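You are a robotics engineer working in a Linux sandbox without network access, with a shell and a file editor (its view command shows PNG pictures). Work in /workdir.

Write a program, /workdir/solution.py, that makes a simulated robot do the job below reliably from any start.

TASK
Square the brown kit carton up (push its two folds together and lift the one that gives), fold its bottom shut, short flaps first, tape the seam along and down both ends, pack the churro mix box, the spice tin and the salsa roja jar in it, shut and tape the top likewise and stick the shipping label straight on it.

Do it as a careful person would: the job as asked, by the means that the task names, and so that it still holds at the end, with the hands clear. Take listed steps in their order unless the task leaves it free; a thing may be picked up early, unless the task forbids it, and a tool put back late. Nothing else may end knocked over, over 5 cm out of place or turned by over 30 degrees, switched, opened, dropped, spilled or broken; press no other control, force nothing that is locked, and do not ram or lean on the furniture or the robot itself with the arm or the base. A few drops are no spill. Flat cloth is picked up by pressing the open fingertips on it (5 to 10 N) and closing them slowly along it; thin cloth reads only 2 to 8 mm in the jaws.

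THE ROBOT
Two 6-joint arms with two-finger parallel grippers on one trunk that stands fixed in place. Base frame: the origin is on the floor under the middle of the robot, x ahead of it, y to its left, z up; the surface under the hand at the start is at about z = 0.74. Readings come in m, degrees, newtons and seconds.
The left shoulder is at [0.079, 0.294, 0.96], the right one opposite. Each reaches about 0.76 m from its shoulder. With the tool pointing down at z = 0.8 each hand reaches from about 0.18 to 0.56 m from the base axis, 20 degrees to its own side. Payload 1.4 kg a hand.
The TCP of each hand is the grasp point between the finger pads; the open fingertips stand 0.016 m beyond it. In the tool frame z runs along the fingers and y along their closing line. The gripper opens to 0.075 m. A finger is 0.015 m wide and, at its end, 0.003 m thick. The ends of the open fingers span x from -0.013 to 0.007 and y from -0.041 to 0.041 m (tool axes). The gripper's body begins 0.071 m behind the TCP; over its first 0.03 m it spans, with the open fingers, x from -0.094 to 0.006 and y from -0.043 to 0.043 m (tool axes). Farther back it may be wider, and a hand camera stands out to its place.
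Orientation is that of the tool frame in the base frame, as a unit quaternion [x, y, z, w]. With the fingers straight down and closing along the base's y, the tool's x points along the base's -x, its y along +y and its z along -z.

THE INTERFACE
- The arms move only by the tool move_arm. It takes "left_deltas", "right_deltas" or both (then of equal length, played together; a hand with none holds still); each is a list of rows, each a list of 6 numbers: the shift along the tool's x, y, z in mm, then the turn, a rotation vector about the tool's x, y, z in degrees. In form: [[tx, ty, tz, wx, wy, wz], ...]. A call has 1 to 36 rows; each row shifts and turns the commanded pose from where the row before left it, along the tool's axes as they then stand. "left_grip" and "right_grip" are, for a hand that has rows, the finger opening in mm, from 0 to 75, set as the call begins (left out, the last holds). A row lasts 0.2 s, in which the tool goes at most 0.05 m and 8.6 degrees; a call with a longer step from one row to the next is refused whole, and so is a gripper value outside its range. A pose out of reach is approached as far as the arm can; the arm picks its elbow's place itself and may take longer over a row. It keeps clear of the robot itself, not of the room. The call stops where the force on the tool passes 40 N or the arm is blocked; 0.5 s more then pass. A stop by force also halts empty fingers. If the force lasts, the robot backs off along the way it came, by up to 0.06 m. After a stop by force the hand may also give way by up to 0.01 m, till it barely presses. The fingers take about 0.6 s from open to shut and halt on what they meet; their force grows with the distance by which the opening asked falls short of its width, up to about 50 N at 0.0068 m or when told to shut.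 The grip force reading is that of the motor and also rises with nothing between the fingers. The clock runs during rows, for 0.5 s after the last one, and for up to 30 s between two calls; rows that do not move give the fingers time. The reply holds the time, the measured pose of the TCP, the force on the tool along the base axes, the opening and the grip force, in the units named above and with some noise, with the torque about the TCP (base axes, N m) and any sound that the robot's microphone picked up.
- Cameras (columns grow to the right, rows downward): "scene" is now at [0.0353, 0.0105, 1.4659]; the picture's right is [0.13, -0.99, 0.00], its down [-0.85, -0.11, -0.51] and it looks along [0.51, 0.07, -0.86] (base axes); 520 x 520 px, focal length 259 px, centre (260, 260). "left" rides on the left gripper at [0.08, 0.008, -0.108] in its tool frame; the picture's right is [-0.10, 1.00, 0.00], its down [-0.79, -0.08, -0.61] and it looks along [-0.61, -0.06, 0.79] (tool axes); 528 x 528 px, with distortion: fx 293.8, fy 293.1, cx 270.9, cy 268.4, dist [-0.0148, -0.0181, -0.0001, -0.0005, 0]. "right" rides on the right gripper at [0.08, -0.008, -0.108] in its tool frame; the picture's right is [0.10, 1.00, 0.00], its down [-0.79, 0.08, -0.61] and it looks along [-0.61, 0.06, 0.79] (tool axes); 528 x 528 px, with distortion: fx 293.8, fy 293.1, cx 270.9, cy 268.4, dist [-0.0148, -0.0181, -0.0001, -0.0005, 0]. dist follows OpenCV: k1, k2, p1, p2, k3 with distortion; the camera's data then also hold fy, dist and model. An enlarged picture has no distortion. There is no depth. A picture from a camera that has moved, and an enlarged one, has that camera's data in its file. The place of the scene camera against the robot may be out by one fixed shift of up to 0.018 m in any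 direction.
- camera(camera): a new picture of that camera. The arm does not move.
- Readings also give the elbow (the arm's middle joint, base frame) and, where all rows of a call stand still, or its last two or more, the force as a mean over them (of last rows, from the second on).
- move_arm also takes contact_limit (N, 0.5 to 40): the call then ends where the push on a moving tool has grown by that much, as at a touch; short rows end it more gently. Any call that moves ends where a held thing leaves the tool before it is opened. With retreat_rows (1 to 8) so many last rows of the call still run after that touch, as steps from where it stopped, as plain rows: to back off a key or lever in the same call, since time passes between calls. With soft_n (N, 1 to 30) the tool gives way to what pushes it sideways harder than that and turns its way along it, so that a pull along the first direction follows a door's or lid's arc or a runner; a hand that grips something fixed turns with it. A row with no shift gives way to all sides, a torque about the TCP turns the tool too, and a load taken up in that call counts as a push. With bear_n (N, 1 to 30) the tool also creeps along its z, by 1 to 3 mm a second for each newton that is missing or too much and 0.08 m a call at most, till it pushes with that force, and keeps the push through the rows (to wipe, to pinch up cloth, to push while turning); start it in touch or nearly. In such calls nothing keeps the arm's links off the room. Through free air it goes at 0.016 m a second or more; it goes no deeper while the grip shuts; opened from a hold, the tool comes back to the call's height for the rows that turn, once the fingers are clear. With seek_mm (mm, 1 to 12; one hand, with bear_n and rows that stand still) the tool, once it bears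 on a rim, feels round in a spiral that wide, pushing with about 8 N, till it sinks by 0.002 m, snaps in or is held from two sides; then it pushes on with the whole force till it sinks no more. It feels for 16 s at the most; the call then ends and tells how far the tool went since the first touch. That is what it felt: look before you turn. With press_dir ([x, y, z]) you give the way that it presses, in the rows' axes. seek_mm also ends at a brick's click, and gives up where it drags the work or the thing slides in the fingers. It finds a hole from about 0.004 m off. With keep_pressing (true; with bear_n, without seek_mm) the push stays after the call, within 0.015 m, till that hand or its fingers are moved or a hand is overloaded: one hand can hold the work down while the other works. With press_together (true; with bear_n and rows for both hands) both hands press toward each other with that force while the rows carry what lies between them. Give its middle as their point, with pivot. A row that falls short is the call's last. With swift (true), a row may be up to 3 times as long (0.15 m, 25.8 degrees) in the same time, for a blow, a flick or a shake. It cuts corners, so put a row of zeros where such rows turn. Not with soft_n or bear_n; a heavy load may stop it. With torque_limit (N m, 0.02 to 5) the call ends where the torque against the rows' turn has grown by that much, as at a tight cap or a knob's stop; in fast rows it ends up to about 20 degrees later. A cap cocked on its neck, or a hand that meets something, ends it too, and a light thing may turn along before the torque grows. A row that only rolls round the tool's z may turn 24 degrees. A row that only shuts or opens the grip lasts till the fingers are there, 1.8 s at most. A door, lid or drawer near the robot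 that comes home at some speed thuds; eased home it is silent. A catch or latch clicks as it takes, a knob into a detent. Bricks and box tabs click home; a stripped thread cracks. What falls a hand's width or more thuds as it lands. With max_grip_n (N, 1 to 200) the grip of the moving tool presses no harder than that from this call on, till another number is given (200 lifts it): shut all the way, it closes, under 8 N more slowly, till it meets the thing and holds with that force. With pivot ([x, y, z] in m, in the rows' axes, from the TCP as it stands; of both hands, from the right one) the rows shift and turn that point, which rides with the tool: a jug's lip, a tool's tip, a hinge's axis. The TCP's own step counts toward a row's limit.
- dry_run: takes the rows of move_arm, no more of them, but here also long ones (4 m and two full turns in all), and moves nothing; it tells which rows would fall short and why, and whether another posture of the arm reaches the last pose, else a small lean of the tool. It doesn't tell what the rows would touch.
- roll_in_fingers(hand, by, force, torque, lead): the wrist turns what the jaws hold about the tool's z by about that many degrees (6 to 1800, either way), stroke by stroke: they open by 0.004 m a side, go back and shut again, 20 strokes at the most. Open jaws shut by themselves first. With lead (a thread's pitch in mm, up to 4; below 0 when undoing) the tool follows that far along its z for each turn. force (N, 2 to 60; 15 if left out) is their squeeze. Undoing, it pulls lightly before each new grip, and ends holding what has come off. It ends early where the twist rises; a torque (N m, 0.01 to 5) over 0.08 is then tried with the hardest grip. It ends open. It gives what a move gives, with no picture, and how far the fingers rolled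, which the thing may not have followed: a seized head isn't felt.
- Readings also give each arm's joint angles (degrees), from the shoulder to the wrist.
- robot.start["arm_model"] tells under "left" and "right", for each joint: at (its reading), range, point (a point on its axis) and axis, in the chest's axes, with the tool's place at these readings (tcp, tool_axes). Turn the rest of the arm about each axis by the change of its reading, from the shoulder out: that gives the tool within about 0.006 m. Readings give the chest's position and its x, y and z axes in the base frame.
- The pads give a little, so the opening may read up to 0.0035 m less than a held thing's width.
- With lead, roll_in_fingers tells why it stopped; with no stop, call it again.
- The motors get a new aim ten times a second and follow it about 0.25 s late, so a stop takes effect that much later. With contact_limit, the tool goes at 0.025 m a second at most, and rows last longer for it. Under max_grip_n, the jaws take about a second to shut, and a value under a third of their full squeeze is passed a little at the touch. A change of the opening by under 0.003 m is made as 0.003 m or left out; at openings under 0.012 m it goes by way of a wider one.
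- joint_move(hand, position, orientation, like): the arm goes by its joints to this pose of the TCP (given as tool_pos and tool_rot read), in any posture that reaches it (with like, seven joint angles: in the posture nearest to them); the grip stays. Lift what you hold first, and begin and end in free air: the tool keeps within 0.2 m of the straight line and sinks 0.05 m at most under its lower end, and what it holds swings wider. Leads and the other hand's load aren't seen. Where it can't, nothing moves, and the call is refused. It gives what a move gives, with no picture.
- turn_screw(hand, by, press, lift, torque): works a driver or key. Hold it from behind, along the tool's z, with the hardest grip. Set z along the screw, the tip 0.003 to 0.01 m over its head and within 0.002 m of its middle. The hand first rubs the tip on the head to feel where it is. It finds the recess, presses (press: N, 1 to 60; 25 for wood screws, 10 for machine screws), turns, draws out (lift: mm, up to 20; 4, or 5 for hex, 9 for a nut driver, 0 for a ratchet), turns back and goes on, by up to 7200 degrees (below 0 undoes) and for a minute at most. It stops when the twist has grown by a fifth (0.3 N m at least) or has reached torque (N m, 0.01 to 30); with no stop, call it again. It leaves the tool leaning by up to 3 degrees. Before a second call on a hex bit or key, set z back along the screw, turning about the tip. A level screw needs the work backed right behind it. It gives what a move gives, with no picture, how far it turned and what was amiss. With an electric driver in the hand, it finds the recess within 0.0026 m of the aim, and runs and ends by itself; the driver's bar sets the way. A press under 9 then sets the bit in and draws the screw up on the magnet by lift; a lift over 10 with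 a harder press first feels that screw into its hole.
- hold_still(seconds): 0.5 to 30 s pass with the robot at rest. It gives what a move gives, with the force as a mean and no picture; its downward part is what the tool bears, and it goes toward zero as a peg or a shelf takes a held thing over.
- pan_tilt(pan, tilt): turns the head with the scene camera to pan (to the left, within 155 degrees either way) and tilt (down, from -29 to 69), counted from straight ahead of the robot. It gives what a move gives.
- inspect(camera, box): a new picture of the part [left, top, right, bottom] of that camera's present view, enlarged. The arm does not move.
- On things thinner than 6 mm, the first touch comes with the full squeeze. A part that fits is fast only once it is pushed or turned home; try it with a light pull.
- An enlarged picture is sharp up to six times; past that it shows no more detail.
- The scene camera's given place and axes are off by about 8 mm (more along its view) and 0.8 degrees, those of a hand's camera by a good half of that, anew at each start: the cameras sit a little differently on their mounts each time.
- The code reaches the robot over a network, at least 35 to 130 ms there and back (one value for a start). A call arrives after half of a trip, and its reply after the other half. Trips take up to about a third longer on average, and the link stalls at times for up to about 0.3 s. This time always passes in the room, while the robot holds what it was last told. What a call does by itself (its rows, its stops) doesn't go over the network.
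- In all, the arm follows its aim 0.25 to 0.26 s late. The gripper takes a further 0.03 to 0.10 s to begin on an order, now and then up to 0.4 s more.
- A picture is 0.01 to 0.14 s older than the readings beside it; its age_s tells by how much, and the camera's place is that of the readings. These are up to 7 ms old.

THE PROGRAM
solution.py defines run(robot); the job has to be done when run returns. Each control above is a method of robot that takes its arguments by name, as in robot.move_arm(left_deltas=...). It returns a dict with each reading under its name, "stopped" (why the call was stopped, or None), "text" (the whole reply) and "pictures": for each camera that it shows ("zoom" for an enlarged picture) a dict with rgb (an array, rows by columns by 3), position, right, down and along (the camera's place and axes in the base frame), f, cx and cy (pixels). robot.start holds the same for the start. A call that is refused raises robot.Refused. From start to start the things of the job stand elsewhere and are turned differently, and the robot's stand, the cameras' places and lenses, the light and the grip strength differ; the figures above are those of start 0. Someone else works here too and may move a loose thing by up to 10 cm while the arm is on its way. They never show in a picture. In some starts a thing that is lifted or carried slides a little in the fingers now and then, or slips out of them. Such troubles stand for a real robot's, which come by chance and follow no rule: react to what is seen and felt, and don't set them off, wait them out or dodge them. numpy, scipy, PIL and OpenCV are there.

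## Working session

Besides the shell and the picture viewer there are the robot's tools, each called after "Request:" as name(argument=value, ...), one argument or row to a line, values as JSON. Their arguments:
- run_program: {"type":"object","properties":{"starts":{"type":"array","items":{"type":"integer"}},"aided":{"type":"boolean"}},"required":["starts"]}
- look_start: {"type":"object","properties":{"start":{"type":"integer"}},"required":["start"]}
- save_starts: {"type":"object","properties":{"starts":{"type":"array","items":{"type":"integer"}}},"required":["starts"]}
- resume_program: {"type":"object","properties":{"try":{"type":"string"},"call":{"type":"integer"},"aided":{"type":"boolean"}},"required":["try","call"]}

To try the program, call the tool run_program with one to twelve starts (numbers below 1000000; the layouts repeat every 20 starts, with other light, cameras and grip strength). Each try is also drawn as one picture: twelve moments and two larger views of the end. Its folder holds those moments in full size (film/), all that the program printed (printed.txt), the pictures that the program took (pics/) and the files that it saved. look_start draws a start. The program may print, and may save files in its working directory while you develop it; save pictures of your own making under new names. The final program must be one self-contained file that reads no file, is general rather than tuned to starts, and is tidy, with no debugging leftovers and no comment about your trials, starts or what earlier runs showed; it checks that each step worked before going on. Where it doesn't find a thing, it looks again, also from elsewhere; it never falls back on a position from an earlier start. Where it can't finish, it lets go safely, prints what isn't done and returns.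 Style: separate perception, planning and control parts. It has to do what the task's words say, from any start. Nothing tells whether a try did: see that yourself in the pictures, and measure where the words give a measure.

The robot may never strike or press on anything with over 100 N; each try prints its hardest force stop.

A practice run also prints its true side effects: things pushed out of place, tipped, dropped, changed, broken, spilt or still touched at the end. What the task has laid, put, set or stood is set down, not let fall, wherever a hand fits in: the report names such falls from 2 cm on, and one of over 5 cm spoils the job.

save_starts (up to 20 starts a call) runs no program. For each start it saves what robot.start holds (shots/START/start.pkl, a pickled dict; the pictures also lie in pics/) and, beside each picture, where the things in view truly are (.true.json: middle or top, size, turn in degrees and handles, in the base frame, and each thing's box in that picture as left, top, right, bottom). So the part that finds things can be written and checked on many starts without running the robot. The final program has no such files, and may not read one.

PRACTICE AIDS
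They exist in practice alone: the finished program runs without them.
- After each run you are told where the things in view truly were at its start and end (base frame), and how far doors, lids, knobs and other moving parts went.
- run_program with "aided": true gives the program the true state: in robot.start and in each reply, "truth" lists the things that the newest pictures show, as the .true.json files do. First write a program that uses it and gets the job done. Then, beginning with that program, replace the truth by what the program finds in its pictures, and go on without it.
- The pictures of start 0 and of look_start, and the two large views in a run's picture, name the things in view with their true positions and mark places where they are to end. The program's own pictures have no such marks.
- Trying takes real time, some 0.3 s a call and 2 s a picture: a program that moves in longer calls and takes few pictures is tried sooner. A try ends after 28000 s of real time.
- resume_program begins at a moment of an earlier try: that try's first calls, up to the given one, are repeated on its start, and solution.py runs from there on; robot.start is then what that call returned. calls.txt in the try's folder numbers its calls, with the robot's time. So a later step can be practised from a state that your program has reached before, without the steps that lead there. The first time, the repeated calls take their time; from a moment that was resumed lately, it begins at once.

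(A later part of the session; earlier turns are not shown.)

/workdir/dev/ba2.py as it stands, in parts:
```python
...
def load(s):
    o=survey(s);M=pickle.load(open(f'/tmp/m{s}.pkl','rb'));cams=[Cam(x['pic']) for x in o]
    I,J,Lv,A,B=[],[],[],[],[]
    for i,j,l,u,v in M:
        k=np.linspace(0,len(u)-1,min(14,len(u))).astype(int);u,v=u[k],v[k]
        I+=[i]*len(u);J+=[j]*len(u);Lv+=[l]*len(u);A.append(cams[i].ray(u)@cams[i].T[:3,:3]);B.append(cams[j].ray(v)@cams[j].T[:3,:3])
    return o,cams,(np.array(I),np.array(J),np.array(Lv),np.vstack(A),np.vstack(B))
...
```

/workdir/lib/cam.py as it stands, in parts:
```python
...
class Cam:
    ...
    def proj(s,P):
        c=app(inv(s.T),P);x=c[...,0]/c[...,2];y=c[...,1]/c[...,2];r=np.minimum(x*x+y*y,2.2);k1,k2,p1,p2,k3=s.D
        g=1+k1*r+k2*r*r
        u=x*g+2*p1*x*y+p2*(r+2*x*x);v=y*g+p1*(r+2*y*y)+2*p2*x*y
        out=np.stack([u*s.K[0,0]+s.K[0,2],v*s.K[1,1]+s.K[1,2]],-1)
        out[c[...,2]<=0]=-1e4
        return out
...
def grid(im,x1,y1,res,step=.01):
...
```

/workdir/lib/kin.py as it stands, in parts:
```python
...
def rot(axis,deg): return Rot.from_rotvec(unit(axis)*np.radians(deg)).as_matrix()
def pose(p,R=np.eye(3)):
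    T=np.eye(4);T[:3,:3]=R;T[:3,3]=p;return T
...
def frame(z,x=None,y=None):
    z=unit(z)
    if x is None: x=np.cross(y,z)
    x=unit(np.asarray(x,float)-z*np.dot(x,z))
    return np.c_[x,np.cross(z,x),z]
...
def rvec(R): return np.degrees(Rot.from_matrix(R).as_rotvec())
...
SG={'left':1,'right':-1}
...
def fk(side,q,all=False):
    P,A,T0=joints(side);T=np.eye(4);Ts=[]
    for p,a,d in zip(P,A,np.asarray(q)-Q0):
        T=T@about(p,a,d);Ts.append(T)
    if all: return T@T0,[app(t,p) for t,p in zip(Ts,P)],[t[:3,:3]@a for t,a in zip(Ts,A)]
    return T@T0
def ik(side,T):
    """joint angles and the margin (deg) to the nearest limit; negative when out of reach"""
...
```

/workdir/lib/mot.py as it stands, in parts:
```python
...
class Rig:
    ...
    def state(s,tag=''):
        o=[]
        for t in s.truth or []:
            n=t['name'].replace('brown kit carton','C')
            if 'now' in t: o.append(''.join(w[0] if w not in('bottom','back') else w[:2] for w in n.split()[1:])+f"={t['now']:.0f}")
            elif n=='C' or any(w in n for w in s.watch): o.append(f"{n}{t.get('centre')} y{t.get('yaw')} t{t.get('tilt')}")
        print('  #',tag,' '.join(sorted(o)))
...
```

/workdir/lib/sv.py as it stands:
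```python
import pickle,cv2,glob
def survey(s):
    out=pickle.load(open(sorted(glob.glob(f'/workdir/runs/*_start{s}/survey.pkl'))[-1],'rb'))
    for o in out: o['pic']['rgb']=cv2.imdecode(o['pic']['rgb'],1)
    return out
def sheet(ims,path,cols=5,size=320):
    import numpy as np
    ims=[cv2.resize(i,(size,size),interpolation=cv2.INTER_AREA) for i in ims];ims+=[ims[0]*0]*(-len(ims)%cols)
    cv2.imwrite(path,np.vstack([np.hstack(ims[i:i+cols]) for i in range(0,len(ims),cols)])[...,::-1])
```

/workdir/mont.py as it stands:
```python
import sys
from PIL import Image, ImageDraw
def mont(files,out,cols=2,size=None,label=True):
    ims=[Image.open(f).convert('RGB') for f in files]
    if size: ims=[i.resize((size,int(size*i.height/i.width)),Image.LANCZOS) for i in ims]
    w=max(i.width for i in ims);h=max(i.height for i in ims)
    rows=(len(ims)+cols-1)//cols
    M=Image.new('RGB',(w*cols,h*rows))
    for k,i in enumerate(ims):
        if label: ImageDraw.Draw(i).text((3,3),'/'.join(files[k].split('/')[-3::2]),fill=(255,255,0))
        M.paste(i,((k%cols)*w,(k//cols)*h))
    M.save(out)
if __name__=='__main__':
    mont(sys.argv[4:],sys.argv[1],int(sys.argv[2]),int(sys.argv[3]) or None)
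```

```bash
cd /workdir; cat > dev/ba3.py <<'EOF'
import sys;sys.path.insert(0,'/workdir/dev')
from ba2 import *
import ba2
def resid(Ts,D,zf):
    I,J,Lv,A,B=D;z=np.where(Lv==0,.744,zf)
    def hit(K,R):
        d=np.einsum('nij,nj->ni',Ts[K,:3,:3],R);o=Ts[K,:3,3];t=(z-o[:,2])/d[:,2];return (o+d*t[:,None])[:,:2],d[:,:2]/d[:,2:],t
    p,sp,tp=hit(I,A);q,sq,tq=hit(J,B);e=p-q;w=sp-sq;n=np.linalg.norm(w,axis=1)+1e-9;w=w/n[:,None]
    sig=np.maximum(tp*np.where(I<4,.3,1),tq*np.where(J<4,.3,1))/294
    return np.r_[(e[:,0]*w[:,1]-e[:,1]*w[:,0])/sig,(e*w).sum(1)/np.hypot(sig,n*np.where(Lv==0,.012,.001))]
def model(o,cams,x):
    Ts=[]
    for k,c in enumerate(cams):
        h=o[k]['h']
        if h is None: T=pose(c.T[:3,3]+x[:3]*.001,Rot.from_rotvec(np.radians(x[3:6])).as_matrix()@c.T[:3,:3])
        else:
            v=x[7:19] if h=='left' else x[19:31];T0=o[k]['T'][h];q=ik(h,T0)[0];M=inv(T0)@c.T
            T=fk(h,q+v[:6])@pose(M[:3,3]+v[6:9]*.001,Rot.from_rotvec(np.radians(v[9:])).as_matrix()@M[:3,:3])
        Ts.append(T)
    return np.array(Ts)
SIG=np.r_[[12]*3,[1]*3,30,([1.5]*6+[4]*3+[2]*3)*2]
if __name__=='__main__':
  for s in map(int,sys.argv[1:]):
    o,cams,D=load(s)
    f=lambda x: np.r_[resid(model(o,cams,x),D,x[6]*.001),x/SIG*2]
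    x=np.zeros(31)
    for sc in (5,1): x=least_squares(f,x,loss='cauchy',f_scale=sc,max_nfev=20,x_scale=SIG).x
    e=np.abs(resid(model(o,cams,x),D,x[6]*.001));N=len(D[0]);e=np.hypot(e[:N],e[N:])
    print('start',s,'res',np.percentile(e,[50,80,95]),'scene',x[:6],'floor',x[6].round());print('  L',x[7:19]);print('  R',x[19:])
    print('  per view',np.array([np.median(e[(D[0]==k)|(D[1]==k)]) if ((D[0]==k)|(D[1]==k)).any() else -1 for k in range(len(o))]))
    for k in (4,9,10,13,18,19):
        h=o[k]['h'];T0=o[k]['T'][h];q=ik(h,T0)[0];T=fk(h,q+(x[7:13] if h=='left' else x[19:25]));print('   tcp',h,(T[:3,3]-T0[:3,3])*1e3,rvec(T[:3,:3]@T0[:3,:3].T),end='')
    print();pickle.dump((x,model(o,cams,x)),open(f'/tmp/T{s}.pkl','wb'))
EOF
time python dev/ba3.py 5 8 0 2
```

```text
start 5 res [ 0.9  1.8 24. ] scene [1.5 8.9 3.6 0.4 1.5 1.5] floor -24.0
  L [-1.   1.4  2.  -1.5  0.1 -0.5  1.2  0.5  5.1  0.1 -0.1  0.2]
  R [ 1.   0.8  2.6 -4.1  1.6  3.1 -1.2  3.1  1.7 -0.4 -0.4 -0.4]
  per view [0.6 0.8 0.7 0.5 1.2 0.8 1.  1.3 0.5 1.1 4.5 0.8 0.7 0.8 0.8 0.8 1.1 0.6 1.3 2.2 0.7 0.7]
   tcp left [ -0.3   5.  -13.9] [0.3 1.9 0.4]   tcp left [ -3.3   7.7 -17.2] [0.5 1.5 0.6]   tcp left [ -4.2  10.8 -18.3] [1.3 1.7 0.9]   tcp right [  6.3   2.8 -15.4] [-1.5 -0.9 -2.1]   tcp right [ -2.9   4.4 -16.9] [-1.3  1.1 -1.6]   tcp right [ -8.6   0.8 -10.7] [ 2.8 -0.9 -1.4]
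start 8 res [1.2 2.1 3.7] scene [ 3.4 -0.8 -4.8  0.3  1.  -0.4] floor -8.0
  L [ 0.1  0.9  0.6 -1.1 -0.5 -0.6  2.2  1.1 -2.4 -0.2 -0.1 -0.1]
  R [-0.8  1.   0.5 -0.6 -1.4 -2.9  4.7 -3.7 -5.3 -0.5  0.2  0.1]
  per view [1.4 1.5 1.3 0.5 1.5 0.7 1.6 1.7 0.8 2.1 1.9 1.1 1.2 1.2 0.7 1.3 1.2 0.7 1.7 1.8 0.7 0.8]
   tcp left [ 2.8 -1.7 -6.6] [-0.4  0.5 -0.8]   tcp left [-1.1 -1.1 -7.5] [-0.3  0.1 -0.7]   tcp left [-0.5 -1.9 -7.1] [ 0.7  0.4 -0.7]   tcp right [ 1.5 -1.1 -6.4] [1.3 1.  2.1]   tcp right [-0.3 -4.  -6.7] [ 1.2 -0.9  1.6]   tcp right [ 1.6 -2.6 -7.7] [-2.7  1.   1.4]
start 0 res [ 0.8  1.8 11. ] scene [24.  -9.5 -9.9 -0.7  1.6 -0.2] floor -3.0
  L [ 0.2  1.3  0.1 -3.7  0.1  0.1 -3.3  0.2  2.8  0.2  0.3 -1.8]
  R [-0.6  1.8 -0.8 -1.5  0.2  0.  -0.2 -6.6 -4.9 -0.3 -0.4 -0.3]
  per view [0.9 1.8 0.6 0.4 1.  1.  1.8 1.8 1.7 0.7 4.7 0.8 0.6 0.5 0.7 0.5 0.5 0.5 1.2 5.4 0.7 0.5]
   tcp left [15.6 -2.5 -7.9] [-0.2 -2.2 -0.1]   tcp left [ 9.5 -3.1 -8.7] [-0.4 -2.1 -0.1]   tcp left [ 3.5 -3.   1.8] [-1.  -2.  -0.1]   tcp right [10.8 -1.8 -5.2] [-0.1 -0.6 -0.6]   tcp right [ 9.2 -2.3 -8.3] [-0.1 -0.6 -0.6]   tcp right [ 6.  -2.8 -3.1] [ 0.2 -0.5 -0.8]
start 2 res [1.3 2.  4.1] scene [  4.6   4.1 -18.8  -1.3   1.6   1.5] floor -23.0
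  L [-2.3  1.6  0.7  1.1 -1.1 -0.7  6.7  2.5 -1.4 -0.3 -0.1 -0.5]
  R [ 2.1  0.9  0.8 -3.2  2.4  0.9  8.   0.8 -8.   0.3 -0.3  1. ]
  per view [1.3 1.4 0.7 0.6 1.2 1.4 1.5 1.6 1.1 2.4 6.1 1.4 1.1 1.1 1.  0.9 1.1 0.6 1.8 1.4 1.5 0.9]
   tcp left [-5.8  7.7 -7.8] [-0.7  3.5  1.6]   tcp left [ -1.8  13.9 -10.5] [-0.4  3.   1.6]   tcp left [  0.5  17.3 -20.6] [1.7 3.2 1.1]   tcp right [10.7  4.2 -8.1] [-2.1 -1.8  1.2]   tcp right [  0.4   9.8 -13.1] [-1.9 -1.4  0.9]   tcp right [-4.6 10.2 -0.5] [ 0.9 -1.7 -0.4]
real	0m13.331s
user	0m21.099s
sys	0m0.065s
```

```bash
cd /workdir
python - <<'EOF'
import sys;sys.path.insert(0,'lib')
from sv import *;from cam import *
import glob
print(glob.glob('runs/011_start17/pics/*png'),glob.glob('runs/00[2-4]*/pics/*zoom.png'))
ims=[]
for s in (5,7,0,10):
    o=survey(s);t=[t for x in o for t in x['truth'] if 'gun' in t['name']][0];c=Cam(o[3]['pic']);uv=c.proj(np.array(t['centre']));print(t)
    u,v=uv.astype(int);im=cv2.copyMakeBorder(c.rgb,200,200,200,200,0)[v+40:v+360,u+40:u+360];ims.append(im)
sheet(ims,'m.png',2,700)
EOF
```

```text
['runs/011_start17/pics/011_zoom.png', 'runs/011_start17/pics/000_scene.png', 'runs/011_start17/pics/005_zoom.png', 'runs/011_start17/pics/000_left.png', 'runs/011_start17/pics/040_zoom.png', 'runs/011_start17/pics/028_right.png', 'runs/011_start17/pics/009_zoom.png', 'runs/011_start17/pics/000_right.png', 'runs/011_start17/pics/035_zoom.png', 'runs/011_start17/pics/027_zoom.png', 'runs/011_start17/pics/015_scene.png', 'runs/011_start17/pics/030_zoom.png', 'runs/011_start17/pics/003_zoom.png'] ['runs/002_start0/pics/011_zoom.png', 'runs/002_start0/pics/004_zoom.png', 'runs/002_start0/pics/008_zoom.png', 'runs/002_start0/pics/005_zoom.png', 'runs/002_start0/pics/012_zoom.png', 'runs/002_start0/pics/007_zoom.png',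 'runs/002_start0/pics/009_zoom.png', 'runs/002_start0/pics/006_zoom.png', 'runs/002_start0/pics/010_zoom.png', 'runs/003_start0/pics/033_zoom.png', 'runs/003_start0/pics/023_zoom.png', 'runs/003_start0/pics/022_zoom.png', 'runs/003_start0/pics/040_zoom.png', 'runs/003_start0/pics/029_zoom.png', 'runs/003_start0/pics/039_zoom.png', 'runs/003_start0/pics/028_zoom.png', 'runs/003_start0/pics/034_zoom.png', 'runs/004_start0/pics/007_zoom.png', 'runs/004_start0/pics/003_zoom.png']Traceback (most recent call last):
  File "<stdin>", line 7, in <module>
IndexError: list index out of range
```

View /workdir/m.png

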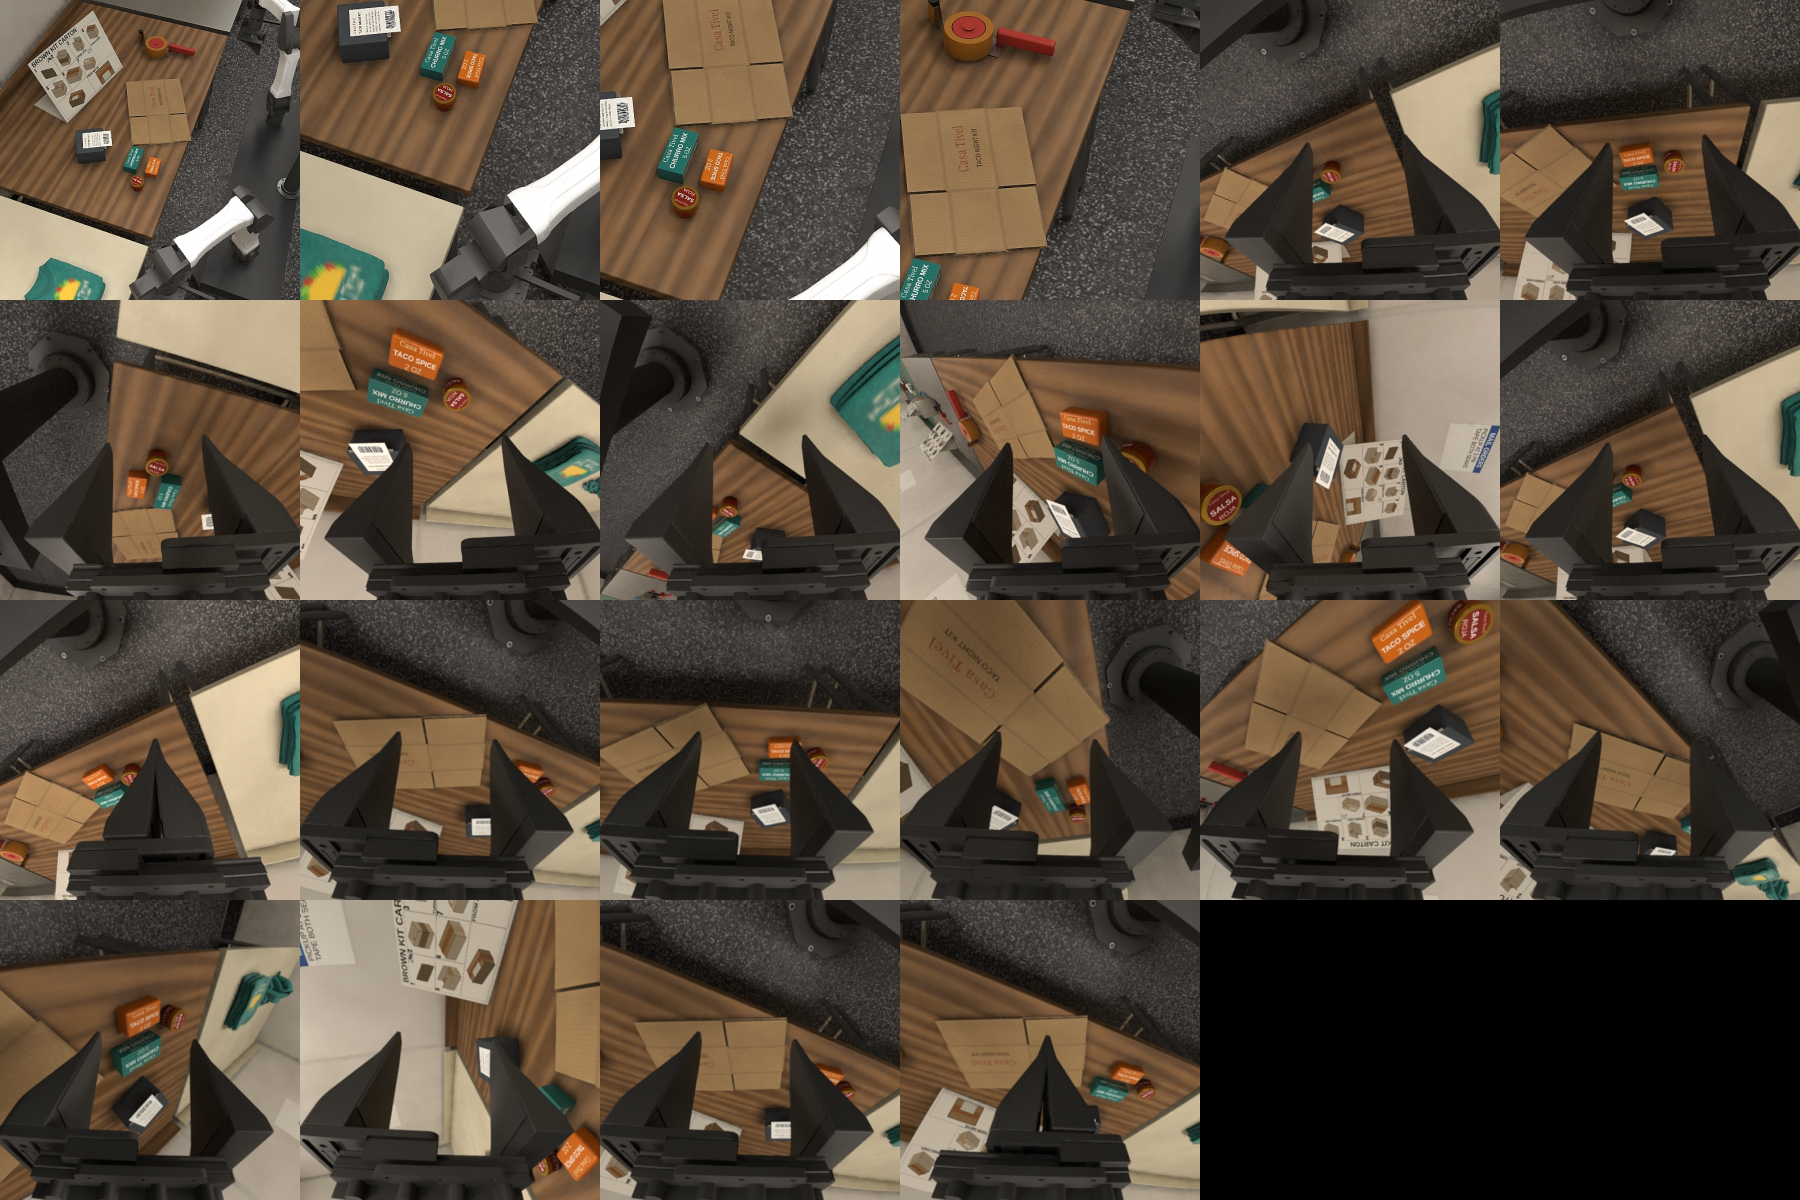

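```bash
cd /workdir; ls runs/003_start0/pics/*.png | tr '\n' ' ' | sed 's#runs/003_start0/pics/##g'; python mont.py m.png 4 440 runs/003_start0/pics/0{22,23,28,29,33,34,39,40}_zoom.png runs/011_start17/pics/0{27_zoom,28_right,30_zoom}.png runs/004_start0/pics/007_zoom.png
```

```text
000_left.png 000_right.png 000_scene.png 021_right.png 022_zoom.png 023_zoom.png 027_right.png 028_zoom.png 029_zoom.png 032_right.png 033_zoom.png 034_zoom.png 038_right.png 039_zoom.png 040_zoom.png 
```

View /workdir/m.png

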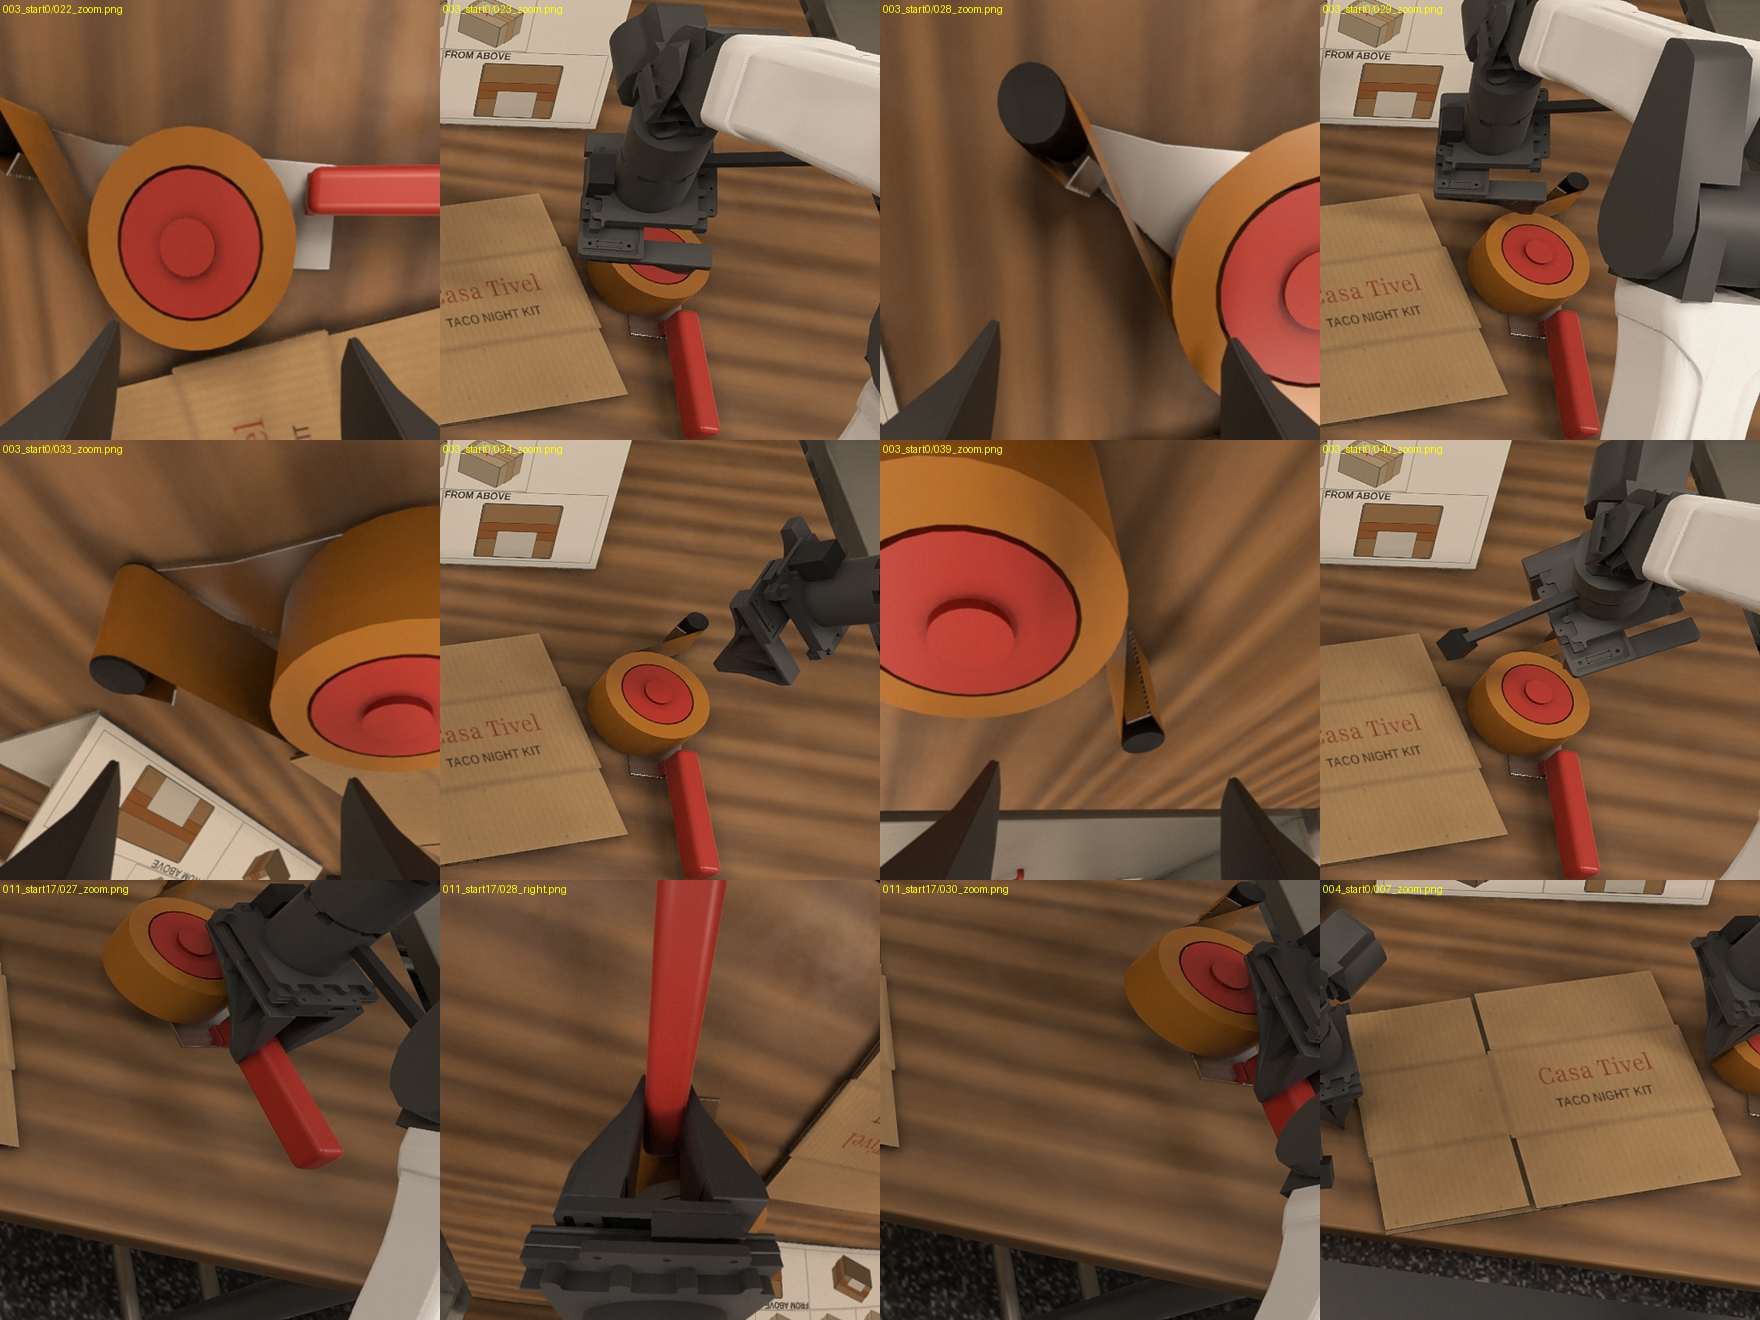

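```bash
cd /workdir; cat > lib/gun.py <<'EOF'
from kin import *
ROLLER=np.array([.235,-.035,0])
def gun_at(P,t,el):
    c,s=np.cos(np.radians(el)),np.sin(np.radians(el));u=-(t*c+Z*s);v=-t*s+Z*c;R=np.c_[u,v,np.cross(u,v)]
    return pose(P-R@ROLLER,R)
def grip_on(beta,flip,along=.04):
    c,s=np.cos(np.radians(beta)),np.sin(np.radians(beta));z=np.array([s,0,-c]);x=np.array([c,0,s])*(1 if flip else -1)
    return pose([along,0,0],frame(z,x=x))
def lying(p,yaw): return pose([p[0],p[1],.769],rot(Z,yaw))
EOF
cat > /tmp/a.py <<'EOF'
import sys;sys.path.insert(0,'/workdir/lib')
from gun import *
guns=[(.436,-.404,0),(.529,-.591,10),(.464,-.604,-14),(.45,-.471,24),(.49,-.447,20),(.469,-.615,0),(.469,-.634,22),(.453,-.477,-13),(.554,-.572,3),(.6,-.7,20)]
for flip in (0,1):
  for beta in (-30,0,20,45):
    Gp=grip_on(beta,flip)
    pick=[round(ik('right',lying(np.array([x,y,0])+rot(Z,a)@[-.0935,-.016,0],a)@Gp)[1]) for x,y,a in guns]
    print('flip',flip,'beta',beta,'pick',pick)
    for hand in ('right','left'):
      res=[]
      for x in np.arange(.36,.6,.04):
        for y in np.arange(-.35,.2,.05):
          for ta in range(0,360,15):
            t=rot(Z,ta)@X;c=np.array([x,y,.74]);m=99
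            for h in (.178,.105):
              for s,dz,el in [(.122,-.055,62),(-.122,-.05,92),(-.11,.012,92),(0,.012,65),(.11,.012,45),(.122,-.055,40)]:
                m=min(m,ik(hand,gun_at(c+t*s+Z*(h+dz),t,el)@Gp)[1])
                if m<-5:break
              if m<-5:break
            if m>0: res.append((round(m),round(x,2),round(y,2),ta))
      res.sort(reverse=True);print('   ',hand,len(res),[tuple(map(float,r)) for r in res[:5]])
EOF
python /tmp/a.py
```

```text
flip 0 beta -30 pick [7, -108, -73, 6, -13, -76, -63, -17, -127, -212]
    right 0 []
    left 0 []
flip 0 beta 0 pick [50, -22, 26, 42, 38, 20, -4, 44, -31, -146]
    right 0 []
    left 0 []
flip 0 beta 20 pick [50, 41, 61, 61, 62, 52, 33, 60, 44, -104]
    right 0 []
    left 0 []
flip 0 beta 45 pick [26, 53, 58, 48, 53, 55, 45, 34, 59, -60]
    right 0 []
    left 0 []
flip 1 beta -30 pick [-46, -51, -40, -16, -25, -26, -23, -50, -63, -168]
    right 2 [(8.0, 0.56, 0.15, 135.0), (0.0, 0.52, 0.15, 135.0)]
    left 13 [(16.0, 0.56, -0.2, 45.0), (15.0, 0.44, -0.3, 30.0), (14.0, 0.36, -0.35, 30.0), (13.0, 0.52, -0.25, 45.0), (11.0, 0.4, -0.3, 30.0)]
flip 1 beta 0 pick [-39, -11, -32, -2, -12, -15, 10, -45, -23, -104]
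    right 267 [(47.0, 0.52, 0.15, 135.0), (42.0, 0.48, 0.15, 135.0), (40.0, 0.56, 0.1, 135.0), (40.0, 0.56, 0.05, 120.0), (38.0, 0.56, -0.0, 120.0)]
    left 188 [(44.0, 0.52, -0.15, 45.0), (43.0, 0.48, -0.2, 45.0), (43.0, 0.36, -0.25, 30.0), (40.0, 0.52, -0.1, 45.0), (40.0, 0.48, -0.15, 45.0)]
flip 1 beta 20 pick [-35, -8, -29, 5, -8, -12, 15, -43, -20, -71]
    right 213 [(45.0, 0.56, -0.15, 120.0), (44.0, 0.56, -0.3, 105.0), (42.0, 0.56, -0.1, 120.0), (42.0, 0.56, -0.2, 120.0), (42.0, 0.52, -0.2, 120.0)]
    left 115 [(45.0, 0.52, 0.15, 90.0), (45.0, 0.52, 0.05, 75.0), (44.0, 0.48, 0.05, 75.0), (44.0, 0.48, -0.05, 60.0), (44.0, 0.44, -0.05, 60.0)]
flip 1 beta 45 pick [-36, -10, -32, 8, -7, -13, 19, -44, -23, -45]
    right 37 [(19.0, 0.48, -0.25, 105.0), (19.0, 0.4, -0.05, 135.0), (18.0, 0.44, -0.15, 120.0), (18.0, 0.4, -0.2, 120.0), (17.0, 0.44, -0.3, 105.0)]
    left 13 [(19.0, 0.36, 0.05, 60.0), (15.0, 0.4, 0.15, 75.0), (15.0, 0.4, 0.1, 75.0), (15.0, 0.4, 0.05, 60.0), (15.0, 0.36, 0.1, 75.0)]
```

```bash
cd /workdir
cat > /tmp/a.py <<'EOF'
import sys;sys.path.insert(0,'/workdir/lib')
from mot import *
A=[];B=[]
for r in ('014','016','018'):
    with open(f'/workdir/runs/{r}_start17/state.pkl','rb') as f:
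        while True:
            try: d=pickle.load(f)
            except EOFError: break
            for h in SG:
                if d['M'][h] is None: continue
                q=ik(h,d['T'][h])[0];qc,m=ik(h,d['cmd'][h])
                if m<1: continue
                T,P,Ax=fk(h,q,True);tau=[a@(np.cross(T[:3,3]-p,d['F'][h])+d['M'][h]) for p,a in zip(P,Ax)]
                A.append(np.radians(q-qc));B.append(tau)
A=np.array(A);B=np.array(B)
for j in range(6):
    k=(A[:,j]@B[:,j])/(A[:,j]@A[:,j]);print(j+1,'kp',k.round(1),'res',np.std(B[:,j]-k*A[:,j]).round(3),'range',np.degrees(A[:,j]).min().round(1),np.degrees(A[:,j]).max().round(1))
EOF
python /tmp/a.py; python - <<'EOF'
import sys;sys.path.insert(0,'/workdir/lib')
from sv import *
for s in range(12):
    T={t['name']:t for x in survey(s) for t in x['truth'] or []}
    print(s,[(n,T[n]['centre'],T[n]['yaw'],T[n].get('handles')) for n in T if 'gun' in n or 'feeder' in n], [n for n in T if not any(k in n for k in ('carton','gun','feeder','shirt','label','tin','jar','churro'))])
EOF
```

```text
1 kp 75.7 res 0.579 range -6.1 0.8
2 kp 55.6 res 0.581 range -2.9 3.4
3 kp 8.6 res 0.723 range -1.3 10.2
4 kp 10.1 res 0.55 range -13.5 9.6
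5 kp 12.1 res 0.225 range -4.0 10.1
6 kp 9.3 res 0.093 range -3.8 1.7
0 [('red tape gun', [0.436, -0.404, 0.769], 0.0, [[0.342, -0.42, 0.769]]), ('label feeder', [0.608, 0.171, 0.777], -97.0, None)] []
1 [('label feeder', [0.641, 0.096, 0.777], -77.0, None), ('red tape gun', [0.573, -0.574, 0.769], 16.0, [[0.488, -0.617, 0.769]])] []
2 [('red tape gun', [0.529, -0.591, 0.769], 10.0, [[0.44, -0.624, 0.769]]), ('label feeder', [0.641, 0.075, 0.777], -90.0, None)] []
3 [('red tape gun', [0.464, -0.604, 0.769], -14.0, [[0.369, -0.599, 0.769]]), ('label feeder', [0.56, 0.09, 0.777], -70.0, None)] []
4 [('red tape gun', [0.45, -0.471, 0.769], 24.0, [[0.372, -0.526, 0.769]]), ('label feeder', [0.607, 0.185, 0.777], -97.0, None)] []
5 [('label feeder', [0.73, 0.017, 0.777], -63.0, None)] []
6 [('label feeder', [0.708, 0.079, 0.777], -95.0, None), ('red tape gun', [0.584, -0.631, 0.769], 34.0, [[0.516, -0.697, 0.769]])] []
7 [('red tape gun', [0.49, -0.447, 0.769], 20.0, [[0.409, -0.496, 0.769]]), ('label feeder', [0.649, 0.134, 0.777], -116.0, None)] []
8 [('red tape gun', [0.469, -0.615, 0.769], 0.0, [[0.376, -0.633, 0.769]]), ('label feeder', [0.621, -0.052, 0.777], -89.0, None)] []
9 [('red tape gun', [0.469, -0.634, 0.769], 22.0, [[0.389, -0.684, 0.769]]), ('label feeder', [0.653, 0.049, 0.777], -93.0, None)] []
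10 [('red tape gun', [0.453, -0.477, 0.769], -13.0, [[0.358, -0.474, 0.769]]), ('label feeder', [0.524, 0.169, 0.777], -124.0, None)] []
11 [('red tape gun', [0.554, -0.572, 0.769], 3.0, [[0.462, -0.594, 0.769]]), ('label feeder', [0.673, 0.038, 0.777], -74.0, None)] []
```

```bash
cd /workdir; python - <<'EOF'
import sys;sys.path.insert(0,'lib')
from sv import *;from cam import *
ims=[]
for s in (0,3,6,8,10,5):
    o=survey(s);c=Cam(o[0]['pic']);im=c.top(.74,.1,1.1,-1.0,.6,.002)
    for k in (1,2,3):
        z=Cam(o[k]['pic']).top(.74,.1,1.1,-1.0,.6,.002);m=cv2.erode(z.min(2),np.ones((5,5)))>0;im[m]=z[m]
    ims.append(grid(im,1.1,.6,.002,.05))
cv2.imwrite('m.png',np.vstack([np.hstack(ims[i:i+2]) for i in (0,2,4)])[...,::-1])
EOF
```

```text
(no output)
```

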